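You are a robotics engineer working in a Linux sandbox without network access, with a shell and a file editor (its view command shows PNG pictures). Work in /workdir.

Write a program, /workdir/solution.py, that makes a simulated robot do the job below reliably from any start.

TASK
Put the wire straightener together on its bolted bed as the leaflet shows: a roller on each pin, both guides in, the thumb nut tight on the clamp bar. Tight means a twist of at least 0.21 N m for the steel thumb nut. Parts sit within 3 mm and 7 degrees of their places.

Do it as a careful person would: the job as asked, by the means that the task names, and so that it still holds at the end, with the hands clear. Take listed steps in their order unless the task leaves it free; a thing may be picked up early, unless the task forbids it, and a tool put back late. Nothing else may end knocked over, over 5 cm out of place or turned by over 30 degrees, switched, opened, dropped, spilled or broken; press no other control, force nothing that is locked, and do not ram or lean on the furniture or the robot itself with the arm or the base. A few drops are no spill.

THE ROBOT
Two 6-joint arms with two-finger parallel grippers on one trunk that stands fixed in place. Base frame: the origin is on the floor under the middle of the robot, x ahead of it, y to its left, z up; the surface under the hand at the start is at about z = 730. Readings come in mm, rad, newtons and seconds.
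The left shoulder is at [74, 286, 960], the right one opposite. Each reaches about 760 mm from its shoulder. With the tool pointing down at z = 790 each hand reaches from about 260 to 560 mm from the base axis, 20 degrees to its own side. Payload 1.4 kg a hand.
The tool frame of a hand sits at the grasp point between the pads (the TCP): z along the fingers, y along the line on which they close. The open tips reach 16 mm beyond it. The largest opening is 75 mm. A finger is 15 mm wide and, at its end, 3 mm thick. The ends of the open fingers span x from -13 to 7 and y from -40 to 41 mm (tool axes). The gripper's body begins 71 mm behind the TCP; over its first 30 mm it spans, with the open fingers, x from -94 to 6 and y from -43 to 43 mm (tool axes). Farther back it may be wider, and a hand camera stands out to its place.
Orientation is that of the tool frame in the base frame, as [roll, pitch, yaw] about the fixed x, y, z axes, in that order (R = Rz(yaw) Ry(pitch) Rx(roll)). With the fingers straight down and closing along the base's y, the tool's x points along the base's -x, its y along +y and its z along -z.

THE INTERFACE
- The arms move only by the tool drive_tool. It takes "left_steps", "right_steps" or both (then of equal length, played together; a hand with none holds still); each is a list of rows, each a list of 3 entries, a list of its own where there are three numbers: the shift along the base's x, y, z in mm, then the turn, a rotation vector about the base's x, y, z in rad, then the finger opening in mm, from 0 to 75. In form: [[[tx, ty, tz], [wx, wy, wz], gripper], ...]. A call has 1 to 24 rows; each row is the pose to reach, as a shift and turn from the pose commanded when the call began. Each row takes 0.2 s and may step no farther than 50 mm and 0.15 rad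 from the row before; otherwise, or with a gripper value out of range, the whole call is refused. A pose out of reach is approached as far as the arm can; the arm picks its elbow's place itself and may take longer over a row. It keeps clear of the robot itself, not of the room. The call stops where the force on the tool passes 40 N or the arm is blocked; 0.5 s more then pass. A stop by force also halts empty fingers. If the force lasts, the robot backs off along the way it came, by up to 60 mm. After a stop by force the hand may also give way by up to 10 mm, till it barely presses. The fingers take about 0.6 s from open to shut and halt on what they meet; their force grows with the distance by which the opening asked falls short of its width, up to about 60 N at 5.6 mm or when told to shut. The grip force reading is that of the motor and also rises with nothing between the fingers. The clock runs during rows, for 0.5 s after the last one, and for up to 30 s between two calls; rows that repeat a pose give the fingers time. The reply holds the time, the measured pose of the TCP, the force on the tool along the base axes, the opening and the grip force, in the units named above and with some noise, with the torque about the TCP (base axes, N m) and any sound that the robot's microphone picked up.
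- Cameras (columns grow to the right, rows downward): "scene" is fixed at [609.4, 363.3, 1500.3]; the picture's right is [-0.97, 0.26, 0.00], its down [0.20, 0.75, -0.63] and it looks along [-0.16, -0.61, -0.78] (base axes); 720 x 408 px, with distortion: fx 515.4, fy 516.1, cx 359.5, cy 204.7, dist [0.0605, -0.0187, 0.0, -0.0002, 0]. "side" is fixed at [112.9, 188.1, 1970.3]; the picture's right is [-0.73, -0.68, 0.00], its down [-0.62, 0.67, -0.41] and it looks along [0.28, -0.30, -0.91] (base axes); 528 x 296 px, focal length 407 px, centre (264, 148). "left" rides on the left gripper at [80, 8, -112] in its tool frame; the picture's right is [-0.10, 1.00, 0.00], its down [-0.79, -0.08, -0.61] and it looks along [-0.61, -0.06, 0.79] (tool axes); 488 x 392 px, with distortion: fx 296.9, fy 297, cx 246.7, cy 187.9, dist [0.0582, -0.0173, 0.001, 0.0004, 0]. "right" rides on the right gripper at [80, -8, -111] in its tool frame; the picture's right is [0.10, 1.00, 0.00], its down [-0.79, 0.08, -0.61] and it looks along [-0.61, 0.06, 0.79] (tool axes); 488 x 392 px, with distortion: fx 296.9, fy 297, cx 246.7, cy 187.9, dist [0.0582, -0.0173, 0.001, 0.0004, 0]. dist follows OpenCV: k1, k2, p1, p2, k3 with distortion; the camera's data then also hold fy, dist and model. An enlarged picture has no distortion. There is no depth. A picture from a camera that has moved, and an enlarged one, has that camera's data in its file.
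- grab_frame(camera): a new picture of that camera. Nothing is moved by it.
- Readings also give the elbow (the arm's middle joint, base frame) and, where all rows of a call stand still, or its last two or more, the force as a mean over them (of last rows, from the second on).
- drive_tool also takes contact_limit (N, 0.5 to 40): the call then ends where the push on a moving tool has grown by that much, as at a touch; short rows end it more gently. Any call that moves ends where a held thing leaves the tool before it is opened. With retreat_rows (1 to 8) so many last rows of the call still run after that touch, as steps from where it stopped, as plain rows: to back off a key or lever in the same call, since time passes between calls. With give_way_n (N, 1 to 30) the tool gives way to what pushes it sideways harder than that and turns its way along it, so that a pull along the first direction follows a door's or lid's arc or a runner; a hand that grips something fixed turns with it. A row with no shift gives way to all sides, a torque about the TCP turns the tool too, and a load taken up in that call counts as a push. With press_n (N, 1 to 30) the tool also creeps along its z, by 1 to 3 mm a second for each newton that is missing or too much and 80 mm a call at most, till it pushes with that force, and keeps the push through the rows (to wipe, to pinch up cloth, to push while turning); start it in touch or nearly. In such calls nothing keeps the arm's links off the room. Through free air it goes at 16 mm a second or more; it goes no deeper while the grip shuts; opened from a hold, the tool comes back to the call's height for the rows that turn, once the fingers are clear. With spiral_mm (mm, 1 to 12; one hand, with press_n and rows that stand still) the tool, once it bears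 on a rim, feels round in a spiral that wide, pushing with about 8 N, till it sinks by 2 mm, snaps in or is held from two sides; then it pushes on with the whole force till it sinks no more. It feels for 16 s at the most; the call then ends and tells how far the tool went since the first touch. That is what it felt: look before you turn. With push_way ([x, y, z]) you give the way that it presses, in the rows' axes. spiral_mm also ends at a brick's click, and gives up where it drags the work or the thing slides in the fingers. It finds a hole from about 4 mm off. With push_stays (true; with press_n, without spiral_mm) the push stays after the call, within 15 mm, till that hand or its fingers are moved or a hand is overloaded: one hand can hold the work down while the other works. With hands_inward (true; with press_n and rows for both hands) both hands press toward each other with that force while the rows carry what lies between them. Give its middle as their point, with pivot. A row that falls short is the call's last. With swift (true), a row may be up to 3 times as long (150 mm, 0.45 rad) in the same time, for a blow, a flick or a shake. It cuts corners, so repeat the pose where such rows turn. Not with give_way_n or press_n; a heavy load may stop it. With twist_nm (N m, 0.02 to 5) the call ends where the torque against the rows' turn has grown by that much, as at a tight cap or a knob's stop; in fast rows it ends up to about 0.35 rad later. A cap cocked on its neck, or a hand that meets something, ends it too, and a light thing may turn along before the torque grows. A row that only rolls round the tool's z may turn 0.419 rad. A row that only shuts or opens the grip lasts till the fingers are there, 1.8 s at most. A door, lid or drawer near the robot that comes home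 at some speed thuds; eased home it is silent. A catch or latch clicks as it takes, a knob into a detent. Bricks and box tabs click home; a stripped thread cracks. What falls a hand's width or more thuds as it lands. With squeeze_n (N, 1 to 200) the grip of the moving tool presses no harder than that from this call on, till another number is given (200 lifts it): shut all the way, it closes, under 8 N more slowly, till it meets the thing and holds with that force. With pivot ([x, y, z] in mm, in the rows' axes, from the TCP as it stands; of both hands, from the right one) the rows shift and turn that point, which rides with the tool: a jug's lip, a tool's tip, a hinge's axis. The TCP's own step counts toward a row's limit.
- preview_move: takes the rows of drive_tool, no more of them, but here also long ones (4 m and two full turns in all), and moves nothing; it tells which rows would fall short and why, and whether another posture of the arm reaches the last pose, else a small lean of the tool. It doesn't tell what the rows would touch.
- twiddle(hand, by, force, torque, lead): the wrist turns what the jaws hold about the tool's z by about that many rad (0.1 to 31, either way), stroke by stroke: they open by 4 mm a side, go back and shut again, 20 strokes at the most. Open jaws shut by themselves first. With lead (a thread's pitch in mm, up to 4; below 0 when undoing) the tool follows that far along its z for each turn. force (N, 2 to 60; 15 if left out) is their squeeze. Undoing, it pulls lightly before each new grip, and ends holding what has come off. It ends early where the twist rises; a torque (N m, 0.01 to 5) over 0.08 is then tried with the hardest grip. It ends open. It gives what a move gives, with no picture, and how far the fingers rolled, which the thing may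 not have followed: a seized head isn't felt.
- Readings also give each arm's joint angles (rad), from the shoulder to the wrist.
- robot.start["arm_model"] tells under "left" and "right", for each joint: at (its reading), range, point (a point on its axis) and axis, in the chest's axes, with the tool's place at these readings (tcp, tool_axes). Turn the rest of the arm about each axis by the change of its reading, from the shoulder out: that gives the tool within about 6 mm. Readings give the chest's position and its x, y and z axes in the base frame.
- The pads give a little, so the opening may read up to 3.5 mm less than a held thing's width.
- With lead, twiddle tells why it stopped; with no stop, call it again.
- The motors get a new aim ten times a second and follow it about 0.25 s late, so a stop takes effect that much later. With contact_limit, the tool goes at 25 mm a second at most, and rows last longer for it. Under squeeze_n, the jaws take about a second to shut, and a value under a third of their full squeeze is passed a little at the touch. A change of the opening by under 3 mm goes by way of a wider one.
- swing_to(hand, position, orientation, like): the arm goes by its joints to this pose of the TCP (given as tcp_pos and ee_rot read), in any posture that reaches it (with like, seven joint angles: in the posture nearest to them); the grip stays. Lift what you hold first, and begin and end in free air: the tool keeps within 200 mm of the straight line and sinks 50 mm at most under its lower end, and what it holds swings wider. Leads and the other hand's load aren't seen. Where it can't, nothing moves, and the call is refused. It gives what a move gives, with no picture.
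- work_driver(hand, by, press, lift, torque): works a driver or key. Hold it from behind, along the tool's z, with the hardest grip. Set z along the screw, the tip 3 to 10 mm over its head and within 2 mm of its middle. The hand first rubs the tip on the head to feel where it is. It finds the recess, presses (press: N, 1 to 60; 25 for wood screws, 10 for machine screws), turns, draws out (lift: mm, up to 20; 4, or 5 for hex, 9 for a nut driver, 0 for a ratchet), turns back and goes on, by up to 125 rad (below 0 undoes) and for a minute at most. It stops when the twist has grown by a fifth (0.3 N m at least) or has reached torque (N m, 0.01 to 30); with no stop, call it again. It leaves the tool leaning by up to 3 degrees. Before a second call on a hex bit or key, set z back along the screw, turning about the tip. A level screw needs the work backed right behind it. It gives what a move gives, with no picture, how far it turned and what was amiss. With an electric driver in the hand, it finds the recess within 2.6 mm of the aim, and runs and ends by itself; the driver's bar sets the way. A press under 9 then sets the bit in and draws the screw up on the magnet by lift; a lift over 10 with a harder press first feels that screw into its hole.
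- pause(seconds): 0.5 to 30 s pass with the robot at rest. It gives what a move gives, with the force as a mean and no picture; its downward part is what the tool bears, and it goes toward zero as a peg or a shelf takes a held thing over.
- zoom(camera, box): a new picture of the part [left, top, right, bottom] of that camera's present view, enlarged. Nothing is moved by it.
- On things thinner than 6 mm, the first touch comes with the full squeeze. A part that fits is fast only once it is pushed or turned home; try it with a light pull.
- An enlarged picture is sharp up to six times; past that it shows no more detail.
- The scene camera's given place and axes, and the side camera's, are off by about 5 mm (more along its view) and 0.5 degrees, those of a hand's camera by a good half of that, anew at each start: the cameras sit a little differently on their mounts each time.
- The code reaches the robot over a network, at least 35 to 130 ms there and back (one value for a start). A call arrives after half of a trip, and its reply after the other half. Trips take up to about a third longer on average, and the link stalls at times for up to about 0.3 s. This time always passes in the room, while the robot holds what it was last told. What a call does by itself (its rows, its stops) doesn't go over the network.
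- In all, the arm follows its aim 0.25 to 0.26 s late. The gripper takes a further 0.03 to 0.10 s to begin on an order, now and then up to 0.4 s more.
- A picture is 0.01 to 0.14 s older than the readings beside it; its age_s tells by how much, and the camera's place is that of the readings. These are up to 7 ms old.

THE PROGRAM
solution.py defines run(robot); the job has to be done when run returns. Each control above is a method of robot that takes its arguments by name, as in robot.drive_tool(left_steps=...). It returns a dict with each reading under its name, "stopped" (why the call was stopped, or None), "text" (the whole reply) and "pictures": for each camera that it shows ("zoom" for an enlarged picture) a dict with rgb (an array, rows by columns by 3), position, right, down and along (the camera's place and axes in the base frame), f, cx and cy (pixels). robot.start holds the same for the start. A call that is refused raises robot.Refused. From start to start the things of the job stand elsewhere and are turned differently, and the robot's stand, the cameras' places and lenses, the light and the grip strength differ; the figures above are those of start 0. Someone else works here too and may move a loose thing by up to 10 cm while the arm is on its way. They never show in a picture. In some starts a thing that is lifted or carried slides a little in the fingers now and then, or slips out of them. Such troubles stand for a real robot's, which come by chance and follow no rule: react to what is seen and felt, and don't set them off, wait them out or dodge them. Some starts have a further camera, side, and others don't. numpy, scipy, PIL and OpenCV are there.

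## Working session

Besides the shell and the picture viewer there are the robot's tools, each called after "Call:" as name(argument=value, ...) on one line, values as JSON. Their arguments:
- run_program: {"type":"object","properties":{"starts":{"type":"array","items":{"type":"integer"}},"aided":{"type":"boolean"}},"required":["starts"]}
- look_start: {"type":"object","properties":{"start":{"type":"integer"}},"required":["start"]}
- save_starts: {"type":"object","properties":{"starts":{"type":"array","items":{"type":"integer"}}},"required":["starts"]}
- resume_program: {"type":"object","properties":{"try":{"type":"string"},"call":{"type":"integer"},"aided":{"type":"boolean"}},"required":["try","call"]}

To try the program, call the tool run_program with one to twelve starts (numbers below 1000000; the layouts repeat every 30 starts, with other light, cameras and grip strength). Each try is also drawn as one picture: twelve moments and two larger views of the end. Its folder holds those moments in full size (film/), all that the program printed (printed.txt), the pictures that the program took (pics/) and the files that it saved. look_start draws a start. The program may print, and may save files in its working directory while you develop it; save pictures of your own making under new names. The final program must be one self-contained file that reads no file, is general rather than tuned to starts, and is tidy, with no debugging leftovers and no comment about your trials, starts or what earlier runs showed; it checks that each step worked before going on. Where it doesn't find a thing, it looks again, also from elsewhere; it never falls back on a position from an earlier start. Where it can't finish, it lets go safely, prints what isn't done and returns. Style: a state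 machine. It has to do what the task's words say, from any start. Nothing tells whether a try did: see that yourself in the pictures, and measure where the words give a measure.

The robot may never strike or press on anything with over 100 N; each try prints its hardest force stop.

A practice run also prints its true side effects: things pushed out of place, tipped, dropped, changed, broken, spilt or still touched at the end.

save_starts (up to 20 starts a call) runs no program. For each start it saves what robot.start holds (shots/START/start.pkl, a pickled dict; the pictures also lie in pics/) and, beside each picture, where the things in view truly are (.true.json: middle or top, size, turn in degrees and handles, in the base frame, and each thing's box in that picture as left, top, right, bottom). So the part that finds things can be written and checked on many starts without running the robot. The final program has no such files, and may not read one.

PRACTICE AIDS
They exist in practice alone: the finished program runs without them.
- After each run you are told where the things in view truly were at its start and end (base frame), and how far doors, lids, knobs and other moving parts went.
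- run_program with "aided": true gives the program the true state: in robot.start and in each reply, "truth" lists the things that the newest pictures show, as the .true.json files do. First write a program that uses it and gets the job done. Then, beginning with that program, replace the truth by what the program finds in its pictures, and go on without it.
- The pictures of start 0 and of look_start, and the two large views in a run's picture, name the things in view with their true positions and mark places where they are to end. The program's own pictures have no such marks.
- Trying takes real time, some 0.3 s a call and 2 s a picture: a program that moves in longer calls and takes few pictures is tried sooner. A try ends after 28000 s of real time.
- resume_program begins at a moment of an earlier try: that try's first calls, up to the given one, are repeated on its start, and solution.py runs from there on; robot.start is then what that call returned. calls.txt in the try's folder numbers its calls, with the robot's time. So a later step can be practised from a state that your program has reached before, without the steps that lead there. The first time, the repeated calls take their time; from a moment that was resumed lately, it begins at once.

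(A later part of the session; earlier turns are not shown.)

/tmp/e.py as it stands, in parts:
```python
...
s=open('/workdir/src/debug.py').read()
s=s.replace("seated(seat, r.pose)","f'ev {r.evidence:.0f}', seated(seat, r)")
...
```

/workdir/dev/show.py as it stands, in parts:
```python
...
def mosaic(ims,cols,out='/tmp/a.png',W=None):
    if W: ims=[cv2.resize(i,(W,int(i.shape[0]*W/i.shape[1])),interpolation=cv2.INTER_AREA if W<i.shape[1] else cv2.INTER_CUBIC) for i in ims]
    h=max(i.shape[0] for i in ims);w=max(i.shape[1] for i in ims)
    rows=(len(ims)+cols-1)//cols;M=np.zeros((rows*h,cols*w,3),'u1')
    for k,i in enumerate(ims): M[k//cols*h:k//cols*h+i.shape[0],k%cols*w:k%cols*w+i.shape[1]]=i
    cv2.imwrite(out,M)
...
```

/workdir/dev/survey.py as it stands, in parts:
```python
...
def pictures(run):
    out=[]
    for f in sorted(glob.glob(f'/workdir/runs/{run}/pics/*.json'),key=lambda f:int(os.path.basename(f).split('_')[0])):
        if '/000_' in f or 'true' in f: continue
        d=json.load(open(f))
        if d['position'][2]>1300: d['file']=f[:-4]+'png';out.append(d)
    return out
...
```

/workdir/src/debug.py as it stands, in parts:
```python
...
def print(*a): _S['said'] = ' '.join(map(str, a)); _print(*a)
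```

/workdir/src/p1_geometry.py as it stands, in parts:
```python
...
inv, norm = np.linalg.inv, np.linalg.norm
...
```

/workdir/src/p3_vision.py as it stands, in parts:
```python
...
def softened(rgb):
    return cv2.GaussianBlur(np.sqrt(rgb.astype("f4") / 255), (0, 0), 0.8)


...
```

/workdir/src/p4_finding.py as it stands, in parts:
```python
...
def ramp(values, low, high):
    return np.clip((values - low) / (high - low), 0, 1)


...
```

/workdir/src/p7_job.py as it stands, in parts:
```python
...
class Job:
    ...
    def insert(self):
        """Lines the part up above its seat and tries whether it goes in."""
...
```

```bash
cd /workdir; grep -h "SETBACK.*\(left the tool\|slipped\)" runs/0{16,17,18,19,20,21,22,24}_*/log.txt /dev/null 2>/dev/null | grep -v test | sed 's/the commanded pose is now the measured one//; s/  */ /g' | cut -c1-200; grep -l "left the tool" runs/*/log.txt | tr '\n' ' '; echo; awk '$1>=82 && $1<=135' runs/025_start17/log.txt | grep "locate\|HOLD\|DEPTH\|fingers\|PLAN" | cut -c1-210; awk '$1>=60 && $1<=96' runs/025_start11/log.txt | grep "locate\|HOLD\|DEPTH\|fingers\|PLAN" | cut -c1-210
```

```text
 79 122.8 SETBACK Setback in GRASP: stopped in row 4 (left hand): the held thing left the tool; truth [ -0.8 -12.3 23. ] yaw -90 tilt 6
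 411 695.9 SETBACK Setback in CARRY: the roller slipped out truth [ -41.2 -312.3 7. ] yaw -78 tilt 0
 42 78.3 SETBACK Setback in GRASP: stopped in row 6 (right hand): the held thing left the tool; truth [-191.5 18.3 8. ] yaw -77 tilt 0
 91 155.9 SETBACK Setback in GRASP: stopped in row 6 (right hand): the held thing left the tool; truth [ -51.2 -362.9 6. ] yaw 137 tilt 0
 670 1061.0 SETBACK Setback in CARRY: the roller slipped out truth [-195.3 154.3 7. ] yaw -50 tilt 0
1035 1546.3 SETBACK Setback in GRASP: stopped in row 6 (right hand): the held thing left the tool; truth [-116.2 -311.8 7. ] yaw -24 tilt 0
1347 1977.2 SETBACK Setback in GRASP: stopped in row 6 (right hand): the held thing left the tool; truth [-228.3 126.4 7. ] yaw 21 tilt 0
1757 2519.1 SETBACK Setback in GRASP: stopped in row 6 (right hand): the held thing left the tool; truth [-206. -236.7 8. ] yaw -87 tilt 90
 706 1067.9 SETBACK Setback in CARRY: the roller slipped out truth [-197.8 60.6 7. ] yaw -70 tilt 0
 242 472.6 SETBACK Setback in TIGHTEN: stopped in row 18 (right hand): the held thing left the tool; truth [45.9 -2. 45. ] yaw 102 tilt 0
 270 517.5 SETBACK Setback in TIGHTEN: stopped in row 7 (right hand): the held thing left the tool; truth [45.9 -2. 45. ] yaw 101 tilt 0
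 290 547.4 SETBACK Setback in TIGHTEN: stopped in row 4 (right hand): the held thing left the tool; truth [45.9 -2. 45. ] yaw 100 tilt 0
 355 651.3 SETBACK Setback in TIGHTEN: stopped in row 6 (right hand): the held thing left the tool; truth [45.9 -2. 45. ] yaw 96 tilt 0
 402 728.2 SETBACK Setback in TIGHTEN: stopped in row 7 (right hand): the held thing left the tool; truth [45.9 -2. 45. ] yaw 86 tilt 0
 430 772.6 SETBACK Setback in TIGHTEN: stopped in row 7 (right hand): the held thing left the tool; truth [45.9 -2. 45. ] yaw 85 tilt 0
 522 924.8 SETBACK Setback in TIGHTEN: stopped in row 6 (right hand): the held thing left the tool; truth [45.9 -2. 45. ] yaw 80 tilt 0
 540 873.8 SETBACK Setback in GRASP: stopped in row 6 (right hand): the held thing left the tool; truth [-135.5 -375.7 7. ] yaw -69 tilt 0
 45 90.3 SETBACK Setback in GRASP: stopped in row 5 (left hand): the held thing left the tool; truth [ 84.3 189.8 8. ] yaw 176 tilt 0
 89 173.8 SETBACK Setback in GRASP: stopped in row 6 (left hand): the held thing left the tool; truth [-166.4 217.9 8. ] yaw 58 tilt 0
runs/011_start1/log.txt runs/017_start12/log.txt runs/017_start4/log.txt runs/020_start1/log.txt runs/020_start2/log.txt runs/020_start5/log.txt runs/022_start1/log.txt runs/022_start7/log.txt runs/025_start0/log.txt runs/025_start11/log.txt runs/025_start17/log.txt 
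  82  168.7   PLAN pin right cost 8.4 width 10 pick (-34.1 -4.5 42.9 yaw -70 lean 50.0) place (-41.2 8.1 47.4 yaw -60 lean 30.9) seat
  86  211.2   locate pin pic 87 score 0.62 [-0.6 -4.6 0.6 | 1.1 -3.8 177.3] (-39.1 2.9 31.9 yaw 17 lean 83.5)
  88  213.6   locate pin pic 89 score 0.59 [-1.1 9.1 -1.6 | -1.1 -0.3 -1.0] (-40.2 12.0 30.3 yaw 16 lean 82.3)
  92  219.1   fingers 0 -> 8.7 59.0 N, hand moved [0.5 0.1 -0.1 | 0.0 -0.2 0.1]
  97  226.9   HOLD pin pic 98 sups 0.75/6 0.14/-6 0.49/6 0.19/-4 change [2.0 0.5 -1.4 | -0.4 -0.1 -0.9] now (-36.2 -0.1 90.4 yaw 31 lean 0.6) truth [-41.5  18.5  91. ] yaw 129 tilt 171
 103  234.2   DEPTH pin try 0 aim [0. 0.] seen 0.8 [ 1.2 -0.3] kin 1.3 truth [-40.5  18.5  47. ] yaw 129 tilt 173
 105  236.2   HOLD pin pic 106 sups 0.56/6 0.74/5 0.31/-3 0.54/3 change [-0.6 -0.1 -0.2 | 0.0 -2.0 0.1] now (-35.9 0.4 63.4 yaw 30 lean 1.6) truth [-41.5  19.5  63. ] yaw 129 tilt 172
 111  242.7   DEPTH pin try 1 aim [-0.8  0.2] seen 0.8 [-0.7 -3.2] kin 1.3 truth [-42.5  15.5  47. ] yaw 129 tilt 176
 113  244.7   HOLD pin pic 114 sups 0.76/6 0.75/6 0.04/-7 0.28/-2 change [0.5 0.1 0.1 | -0.1 1.3 -0.6] now (-37.0 -1.3 60.8 yaw 30 lean 1.8) truth [-42.5  17.5  60. ] yaw 128 tilt 174
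 119  251.2   DEPTH pin try 2 aim [-0.6  1.2] seen 0.9 [ 0.3 -1.5] kin 2.7 truth [-41.5  17.5  47. ] yaw 128 tilt 174
 121  253.2   HOLD pin pic 122 sups 0.71/5 0.74/6 0.63/4 0.30/-1 change [0.5 -0.2 -0.5 | 0.1 0.5 0.0] now (-37.9 0.5 60.3 yaw 30 lean 0.8) truth [-42.5  19.5  60. ] yaw 128 tilt 173
 127  259.9   DEPTH pin try 3 aim [-1.2  2.2] seen -0.1 [1.3 1.3] kin 1.0 truth [-40.5  19.5  47. ] yaw 128 tilt 172
 129  261.6   HOLD pin pic 130 sups 0.72/5 0.67/5 0.55/4 0.32/-3 change [-0.0 -0.2 0.5 | 0.3 0.6 0.9] now (-39.8 0.5 58.2 yaw 29 lean 0.8) truth [-45.5  18.5  58. ] yaw 128 tilt 172
 135  268.3   DEPTH pin try 4 aim [-2.   1.7] seen 0.3 [0.6 2.3] kin 2.1 truth [-41.5  21.5  47. ] yaw 129 tilt 172
  60  112.3   PLAN pin right cost 6.6 width 10 pick (31.4 -82.2 27.1 yaw -176 lean 50.0) place (-31.0 -6.8 47.8 yaw 129 lean 28.4) seat
  63  152.8   locate pin pic 64 score 0.48 [-6.0 -4.6 -0.6 | -0.4 4.6 11.7] (38.1 -85.9 15.0 yaw -74 lean 83.0)
  63  152.8   PLAN pin right cost 9.3 width 10 pick (25.1 -89.5 26.4 yaw -164 lean 55.0) place (-44.6 9.4 45.0 yaw -49 lean 42.0) seat
  65  155.3   locate pin pic 66 score 0.64 [4.6 1.1 -0.7 | 7.4 1.7 177.2] (42.7 -84.8 14.8 yaw 103 lean 87.9)
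  67  158.4   locate pin pic 68 score 0.59 [2.9 1.2 0.0 | -0.0 0.1 0.0] (45.6 -83.6 14.9 yaw 103 lean 88.0)
  71  163.9   fingers 0 -> 8.4 60.5 N, hand moved [1.7 0.9 0.5 | 0.5 -0.4 -0.3]
  77  174.8   HOLD pin pic 78 sups 0.59/5 0.74/7 0.58/6 0.46/2 change [-1.6 -0.5 0.9 | 0.4 -0.1 2.2] now (-38.2 2.2 85.0 yaw -142 lean 2.4) truth [-47.4  10.3  87. ] yaw 91 tilt 2
  83  182.6   DEPTH pin try 0 aim [0. 0.] seen 2.7 [ 0.9 -0.9] kin 3.4 truth [-44.4   8.3  47. ] yaw 93 tilt 4
  85  186.5   fingers 16.024669441528346 -> 16.1 0.0 N, hand moved [0.4 -0.5 2.6 | -0.3 -0.3 0.1]
```

```bash
cd /workdir; cat src/rec.py; cat dev/survey.py; grep -h "locate pin" runs/025_start{11,17}/log.txt | cut -c1-150 | awk '{print}' | head -60
```

```text
import sys;sys.path.insert(0,'/workdir/src')
from lib import *
SH={k:v.shape for k,v in list(globals().items()) if isinstance(v,Kind)};SH['BED']=BED
def load(run):
    R=pickle.load(open(f'/workdir/runs/{run}/rec.pkl','rb'))
    return R
def picfile(run,pic):
    calls=[int(l.split()[0])+1 for l in open(f'/workdir/runs/{run}/calls.txt') if 'zoom' in l or 'grab' in l]
    files=sorted([f for f in glob.glob(f'/workdir/runs/{run}/pics/*.png') if '/000_' not in f],key=lambda f:int(os.path.basename(f).split('_')[0]))
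    return files[calls.index(pic)]
def view_of(run,r):
    v=View.__new__(View);v.__dict__=dict(r['view']);v.screens=[Solid(*s) for s in v.screens]
    f=picfile(run,r['pic'])
    v.rgb=cv2.imread(f)[:,:,::-1].copy();v.soft=softened(v.rgb);return v
if __name__=='__main__':
    run=sys.argv[1];pics=list(map(int,sys.argv[2].split(',')));R=load(run);ims=[]
    k=float(sys.argv[3]) if len(sys.argv)>3 else 1
    for p in pics:
        rs=[r for r in R if r['pic']==p]
        v=view_of(run,rs[-1]);im=None
        im=draw(v,[],k,gamma=.8)
        for j,r in enumerate(rs):
            w=view_of(run,r)
            for q in w.outline(SH[r['shape']],r['pose'],250)[1]:cv2.circle(im,tuple((((q+.5)*k-.5)*16).astype(int)),12,[(0,0,255),(255,255,0),(0,255,255)][j%3],-1,cv2.LINE_AA,4)
        im=im[::-1,::-1].copy();cv2.putText(im,str(p),(4,16),0,.5,(0,255,255),1);ims.append(im)
    mosaic(ims,int(sys.argv[4]) if len(sys.argv)>4 else 3)
"""replay LOCATE + first SURVEY of earlier runs"""
import sys;sys.path.insert(0,'/workdir/src')
import lib
from lib import *
NM={'slide block':BLOCK,'grooved roller':ROLLER,'wire guide':GUIDE,'clamp bar':BAR,'steel thumb nut':NUT,'pin rack':RACK,'axle pin':PIN}
def pictures(run):
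    out=[]
    for f in sorted(glob.glob(f'/workdir/runs/{run}/pics/*.json'),key=lambda f:int(os.path.basename(f).split('_')[0])):
        if '/000_' in f or 'true' in f: continue
        d=json.load(open(f))
        if d['position'][2]>1300: d['file']=f[:-4]+'png';out.append(d)
    return out
class Fake:
    Refused=KeyError
    def __init__(s,run,skip=0):
        n=int(run.split('start')[1]);s.start=shot(n if n in SHOTS else n%30);s.pics=pictures(run);s.i=0
    def nxt(s,name):
        d=dict(s.pics[s.i]);s.i+=1;d['rgb']=cv2.imread(d['file'])[:,:,::-1].copy();return {'pictures':{name:d}}
    def grab_frame(s,camera):
        while 'dist' not in s.pics[s.i]: s.i+=1
        return s.nxt(camera)
    def zoom(s,camera,box): return s.nxt('zoom')
def job_for(run):
    r=Fake(run);job=Job(r);job.park=lambda *a:None;job.locate();return job
if __name__=='__main__':
  rows=[]
  for run in sys.argv[1].split(','):
    s=int(run.split('start')[1])
    try: job=job_for(run)
    except Exception as e: print(run,repr(e));continue
    T=[(NM[t['name']],apply(job.room.base,t['centre'])) for t in truth(s%30) if t['name'] in NM]
    def ron(view,thing):
        roller,nut=(fit(view,k.shape,thing.pose,spread(5,1,.2,5)) for k in (ROLLER,NUT))
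        within,_=colours_of(view,ROLLER,roller.pose);light=np.quantile(np.log((within+6.)/(view.table+6.)).mean(1),.15)
        k,p=min(T,key=lambda t:norm(t[1][:2]-thing.at[:2]))
        if k in (ROLLER,NUT) and norm(p[:2]-thing.at[:2])<14 and max(roller.support,nut.support)>.55 and roller.shown>.7: rows.append((k is ROLLER,roller.support-nut.support,light))
        return ron0(view,thing)
    ron0=globals().setdefault('_r0',lib.roller_or_nut);lib.roller_or_nut=ron
    try: job.survey()
    except Exception as e: print(run,repr(e));continue
    bad=[]
    for k,p in T:
        d=[(norm(t.at[:2]-p[:2]),t.score) for t in job.loose if t.kind is k]
        if not d or min(d)[0]>14: bad.append(f'MISS {k.name} {p[:2]}')
    print(run,len(job.loose),'min score',{k.name.split()[-1]:round(float(min([t.score for t in job.loose if t.kind is k],default=0)),2) for k in (BLOCK,BAR,NUT,ROLLER,GUIDE,PIN)},*bad,flush=True)
  pickle.dump(rows,open(f'/tmp/ron_{os.getpid()}.pkl','wb'))
  38   86.9   locate pin pic 39 score 0.58 [0.3 1.0 -1.2 | -0.0 -0.0 0.0] (4.1 -175.9 31.6 yaw 109 lean 0.1)
  40   88.7   locate pin pic 41 score 0.57 [-0.0 -0.5 0.1 | -0.1 -0.0 0.2] (4.1 -176.4 31.7 yaw 109 lean 0.1)
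  63  152.8   locate pin pic 64 score 0.48 [-6.0 -4.6 -0.6 | -0.4 4.6 11.7] (38.1 -85.9 15.0 yaw -74 lean 83.0)
  65  155.3   locate pin pic 66 score 0.64 [4.6 1.1 -0.7 | 7.4 1.7 177.2] (42.7 -84.8 14.8 yaw 103 lean 87.9)
  67  158.4   locate pin pic 68 score 0.59 [2.9 1.2 0.0 | -0.0 0.1 0.0] (45.6 -83.6 14.9 yaw 103 lean 88.0)
 112  253.4   locate pin pic 113 score 0.42 [18.3 -2.8 -0.8 | 1.9 -0.7 21.8] (-16.4 -23.6 30.2 yaw 179 lean 81.2)
 116  265.8   locate pin pic 117 score 0.35 [0.5 -0.8 -0.4 | -0.0 15.7 -178.5] (-15.9 -24.4 30.6 yaw 0 lean 88.8)
 118  267.9   locate pin pic 119 score 0.32 [-0.2 -0.5 -0.7 | 0.0 -0.0 -1.1] (-16.1 -25.0 29.9 yaw -1 lean 88.8)
 134  320.6   locate pin pic 135 score 0.31 [8.7 -11.7 0.6 | -0.6 -2.9 -156.8] (-26.0 -32.7 31.3 yaw 1 lean 81.3)
 150  371.3   locate pin pic 151 score 0.56 [3.4 -1.2 0.7 | -8.1 0.1 -4.3] (-26.4 -10.1 44.6 yaw -4 lean 3.7)
 152  373.1   locate pin pic 153 score 0.71 [-4.2 0.6 3.7 | 0.1 3.2 -0.2] (-30.6 -9.5 48.3 yaw -4 lean 0.7)
 196  432.1   locate pin pic 197 score 0.58 [0.2 0.5 -2.5 | 0.0 0.0 0.4] (-31.9 -188.6 30.3 yaw 109 lean 0.1)
 198  433.6   locate pin pic 199 score 0.61 [-0.1 0.4 0.2 | -0.0 -0.0 -0.1] (-32.0 -188.2 30.5 yaw 109 lean 0.1)
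 220  461.8   locate pin pic 221 score 0.64 [0.8 -0.2 -1.6 | -0.0 -0.0 -0.2] (-67.3 -201.5 31.2 yaw 109 lean 0.1)
 222  463.5   locate pin pic 223 score 0.63 [-0.1 0.6 -0.5 | -0.0 -0.0 -0.5] (-67.3 -200.9 30.7 yaw 108 lean 0.1)
 245  526.0   locate pin pic 246 score 0.59 [-2.6 -3.2 -0.7 | 0.0 -0.0 179.9] (4.1 -138.8 4.4 yaw -91 lean 90.0)
 247  529.1   locate pin pic 248 score 0.30 [-3.5 -1.7 1.8 | -0.0 -0.0 -4.6] (0.6 -140.5 6.2 yaw -96 lean 90.0)
 264  581.9   locate pin pic 265 score 0.65 [0.1 -3.3 -0.9 | -0.0 0.0 -179.4] (6.9 -139.0 4.1 yaw 89 lean 90.0)
 266  585.0   locate pin pic 267 score 0.57 [-2.3 0.8 0.1 | -0.0 -0.0 -0.1] (4.5 -138.2 4.2 yaw 89 lean 90.0)
  38   85.3   locate pin pic 39 score 0.61 [-1.4 -0.7 -0.4 | -0.0 -0.0 1.3] (-18.1 -202.9 32.2 yaw 70 lean 0.4)
  40   86.8   locate pin pic 41 score 0.60 [1.0 0.7 -0.9 | -0.0 0.0 0.0] (-17.2 -202.2 31.3 yaw 70 lean 0.4)
  64  150.8   locate pin pic 65 score 0.58 [-1.7 0.3 5.7 | 0.6 -2.6 174.8] (-40.8 7.1 36.5 yaw 15 lean 83.0)
  66  152.7   locate pin pic 67 score 0.48 [1.0 0.1 1.7 | -2.3 -0.6 -0.3] (-39.7 7.2 38.2 yaw 14 lean 80.7)
  86  211.2   locate pin pic 87 score 0.62 [-0.6 -4.6 0.6 | 1.1 -3.8 177.3] (-39.1 2.9 31.9 yaw 17 lean 83.5)
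  88  213.6   locate pin pic 89 score 0.59 [-1.1 9.1 -1.6 | -1.1 -0.3 -1.0] (-40.2 12.0 30.3 yaw 16 lean 82.3)
 363  528.8   locate pin pic 364 score 0.63 [4.8 -3.0 -4.7 | -0.2 -0.0 -0.1] (-195.2 -243.0 16.3 yaw -135 lean 0.2)
 365  530.6   locate pin pic 366 score 0.57 [-0.2 0.1 0.4 | -0.1 -0.0 -0.2] (-195.4 -242.9 16.7 yaw -135 lean 0.3)
 388  562.4   locate pin pic 389 score 0.53 [-0.0 -0.3 -1.9 | -0.0 0.0 0.8] (-52.1 -188.7 30.7 yaw 70 lean 0.5)
 390  564.0   locate pin pic 391 score 0.59 [-0.4 -0.3 -1.2 | -0.0 -0.0 0.5] (-52.5 -189.0 29.5 yaw 70 lean 0.5)
 428  608.1   locate pin pic 429 score 0.58 [0.6 0.3 -2.0 | 0.0 0.0 -1.3] (-86.9 -174.3 30.7 yaw 67 lean 0.4)
 430  609.7   locate pin pic 431 score 0.52 [-0.2 -0.1 -0.6 | -0.0 0.0 -0.3] (-87.0 -174.4 30.0 yaw 67 lean 0.5)
 453  672.8   locate pin pic 454 score 0.58 [1.3 1.5 -2.9 | 3.0 3.5 -179.5] (18.9 17.1 14.1 yaw 135 lean 88.3)
 455  675.3   locate pin pic 456 score 0.30 [-7.6 2.7 4.7 | 0.0 -0.0 4.5] (11.3 19.8 18.8 yaw 140 lean 88.3)
 471  727.2   locate pin pic 472 score 0.59 [0.1 0.4 -2.1 | 5.3 5.3 -179.5] (17.7 16.0 14.7 yaw -45 lean 89.9)
 473  729.7   locate pin pic 474 score 0.19 [1.9 13.4 2.1 | 0.0 -0.0 -0.6] (19.6 29.4 16.8 yaw -46 lean 89.9)
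 489  781.0   locate pin pic 490 score 0.66 [-1.1 -0.5 -2.0 | 5.1 5.1 -179.5] (16.6 15.3 14.9 yaw -45 lean 89.5)
 491  783.4   locate pin pic 492 score 0.59 [0.5 0.5 0.1 | 0.0 -0.0 -0.1] (17.1 15.8 15.1 yaw -45 lean 89.6)
```

```bash
cd /workdir; python3 src/rec.py 025_start17 65,67,87,89,454,456,474,492,98,106,122,130 0.8 4; cp /tmp/a.png /tmp/b.png; python3 src/rec.py 025_start11 64,66,68,78,84,94,113,119,135,246,248,267 0.8 4
```

```text
(no output)
```

View /tmp/b.png

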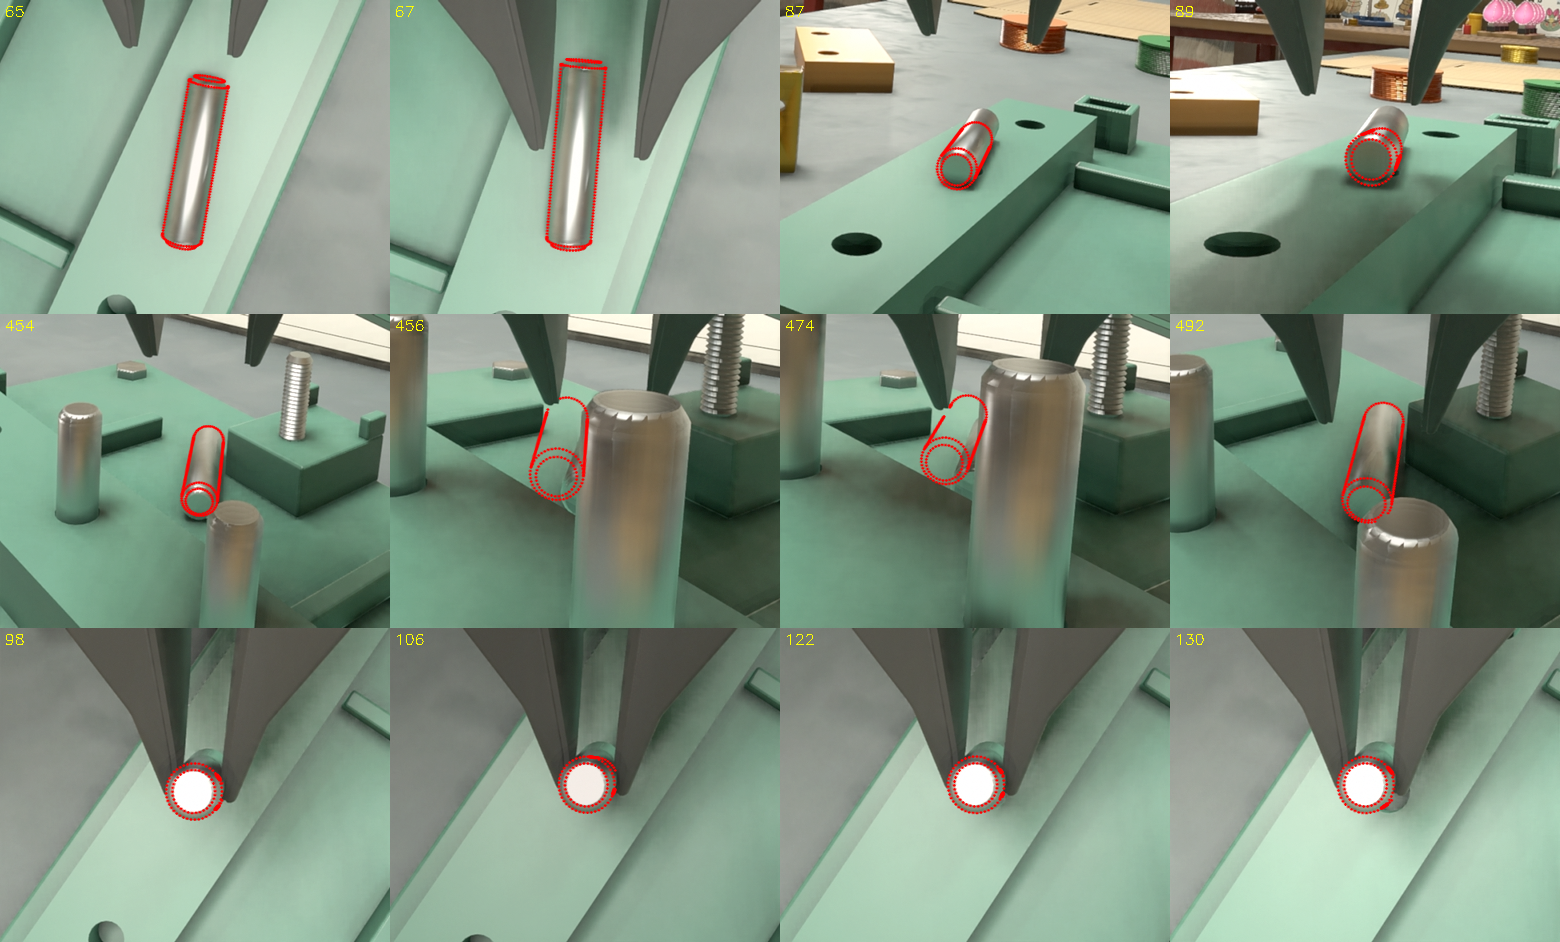

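View /tmp/a.png

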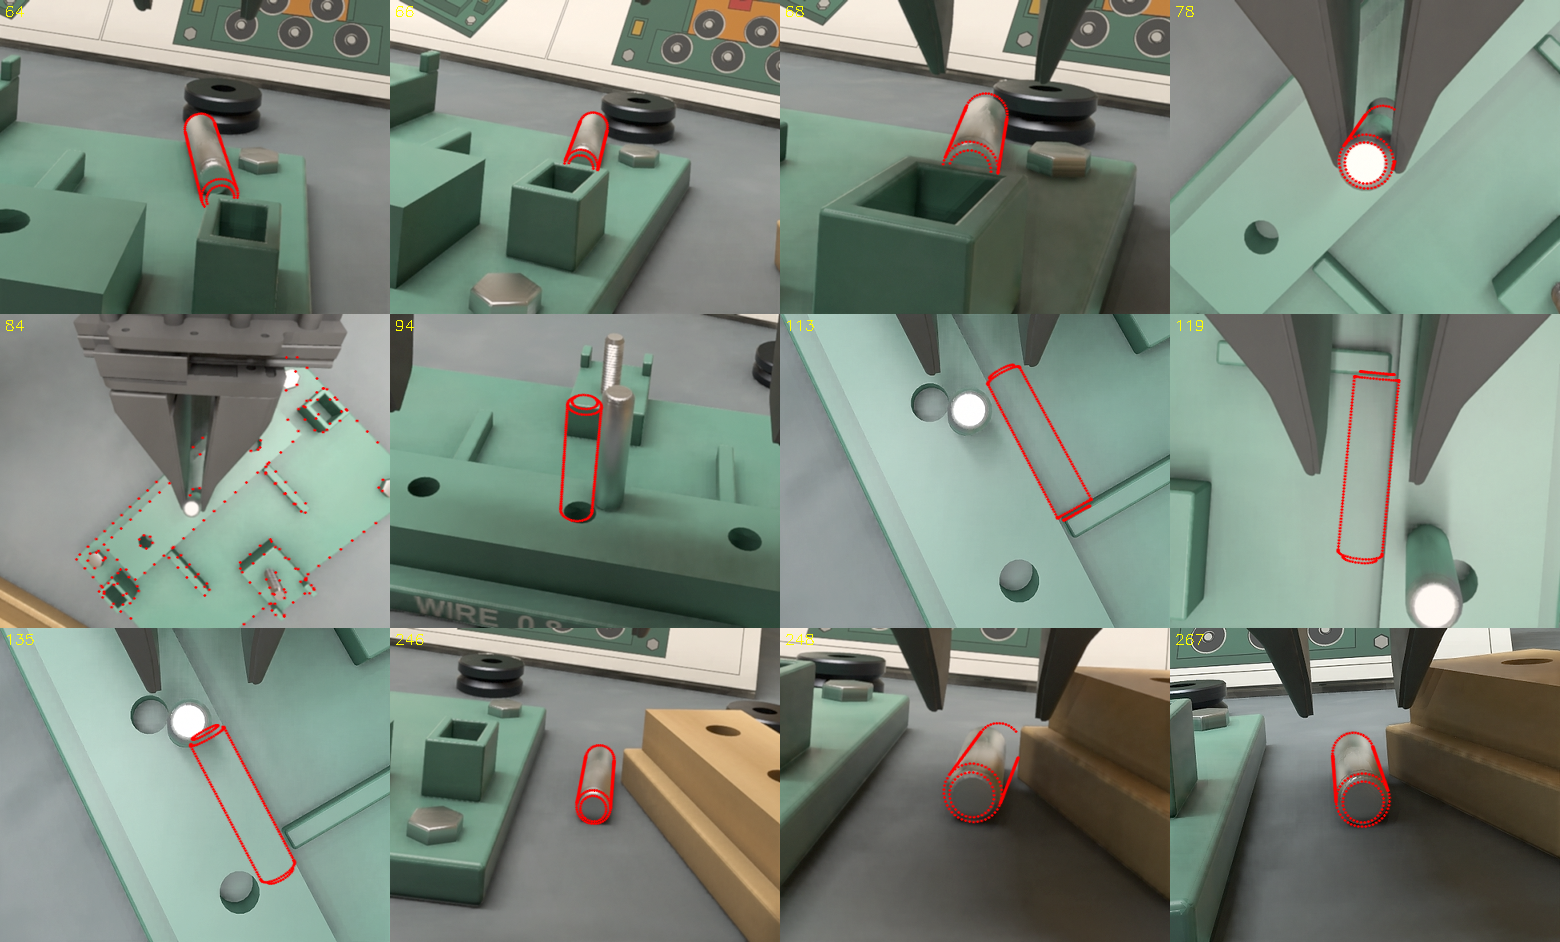

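```bash
cd /workdir; cat > /tmp/d1.py <<'E'
import sys;sys.path.insert(0,'/workdir/dev');sys.path.insert(0,'/workdir/src')
from survey import *
def surveys(run):
    P=pictures(run);out=[]
    for d in P[2:]:
        if 'dist' in d: out.append([])
        out[-1].append(d)
    return out
ims=[]
for run,ks in (('025_start0',(1,7)),('025_start11',(1,5))):
    S=surveys(run);print(run,[len(s) for s in S])
    for k in ks:
        for i in range(2,len(S[0])):
            a,b=[softened(cv2.imread(s[i]['file'])) for s in (S[0],S[k])]
            g=np.median(b/a,(0,1));d=norm(b/g-a,axis=2);print(k,i,g,np.quantile(d,[.5,.9]).round(3),end=' | ')
            if i in(3,4,6,7): ims.append(np.hstack([cv2.imread(S[k][i]['file']),cv2.cvtColor((ramp(d,0.02,0.12)*255).astype('u1'),cv2.COLOR_GRAY2BGR)]))
        print()
mosaic(ims,2,W=800)
E
python3 /tmp/d1.py
```

```text
025_start0 [6, 6, 6, 6, 6, 6, 6, 6, 6, 6, 6, 6]
1 2 [1. 1. 1.] [0.   0.01] | 1 3 [1. 1. 1.] [0. 0.] | 1 4 [1. 1. 1.] [0.   0.01] | 1 5 [1. 1. 1.] [0.   0.01] | 
7 2 [1. 1. 1.] [0.   0.01] | 7 3 [1. 1. 1.] [0.   0.01] | 7 4 [1. 1. 1.] [0.   0.01] | 7 5 [1. 1. 1.] [0.   0.01] | 
025_start11 [8, 8, 8, 8, 8, 8, 8, 8, 8]
1 2 [1. 1. 1.] [0.   0.01] | 1 3 [1. 1. 1.] [0. 0.] | 1 4 [1. 1. 1.] [0. 0.] | 1 5 [1. 1. 1.] [0.   0.01] | 1 6 [1. 1. 1.] [0.   0.01] | 1 7 [1. 1. 1.] [0.   0.01] | 
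5 2 [1. 1. 1.] [0.   0.01] | 5 3 [1. 1. 1.] [0.   0.01] | 5 4 [1. 1. 1.] [0.   0.01] | 5 5 [1. 1. 1.] [0.   0.01] | 5 6 [1. 1. 1.] [0.   0.01] | 5 7 [1. 1. 1.] [0.   0.01] | 
```

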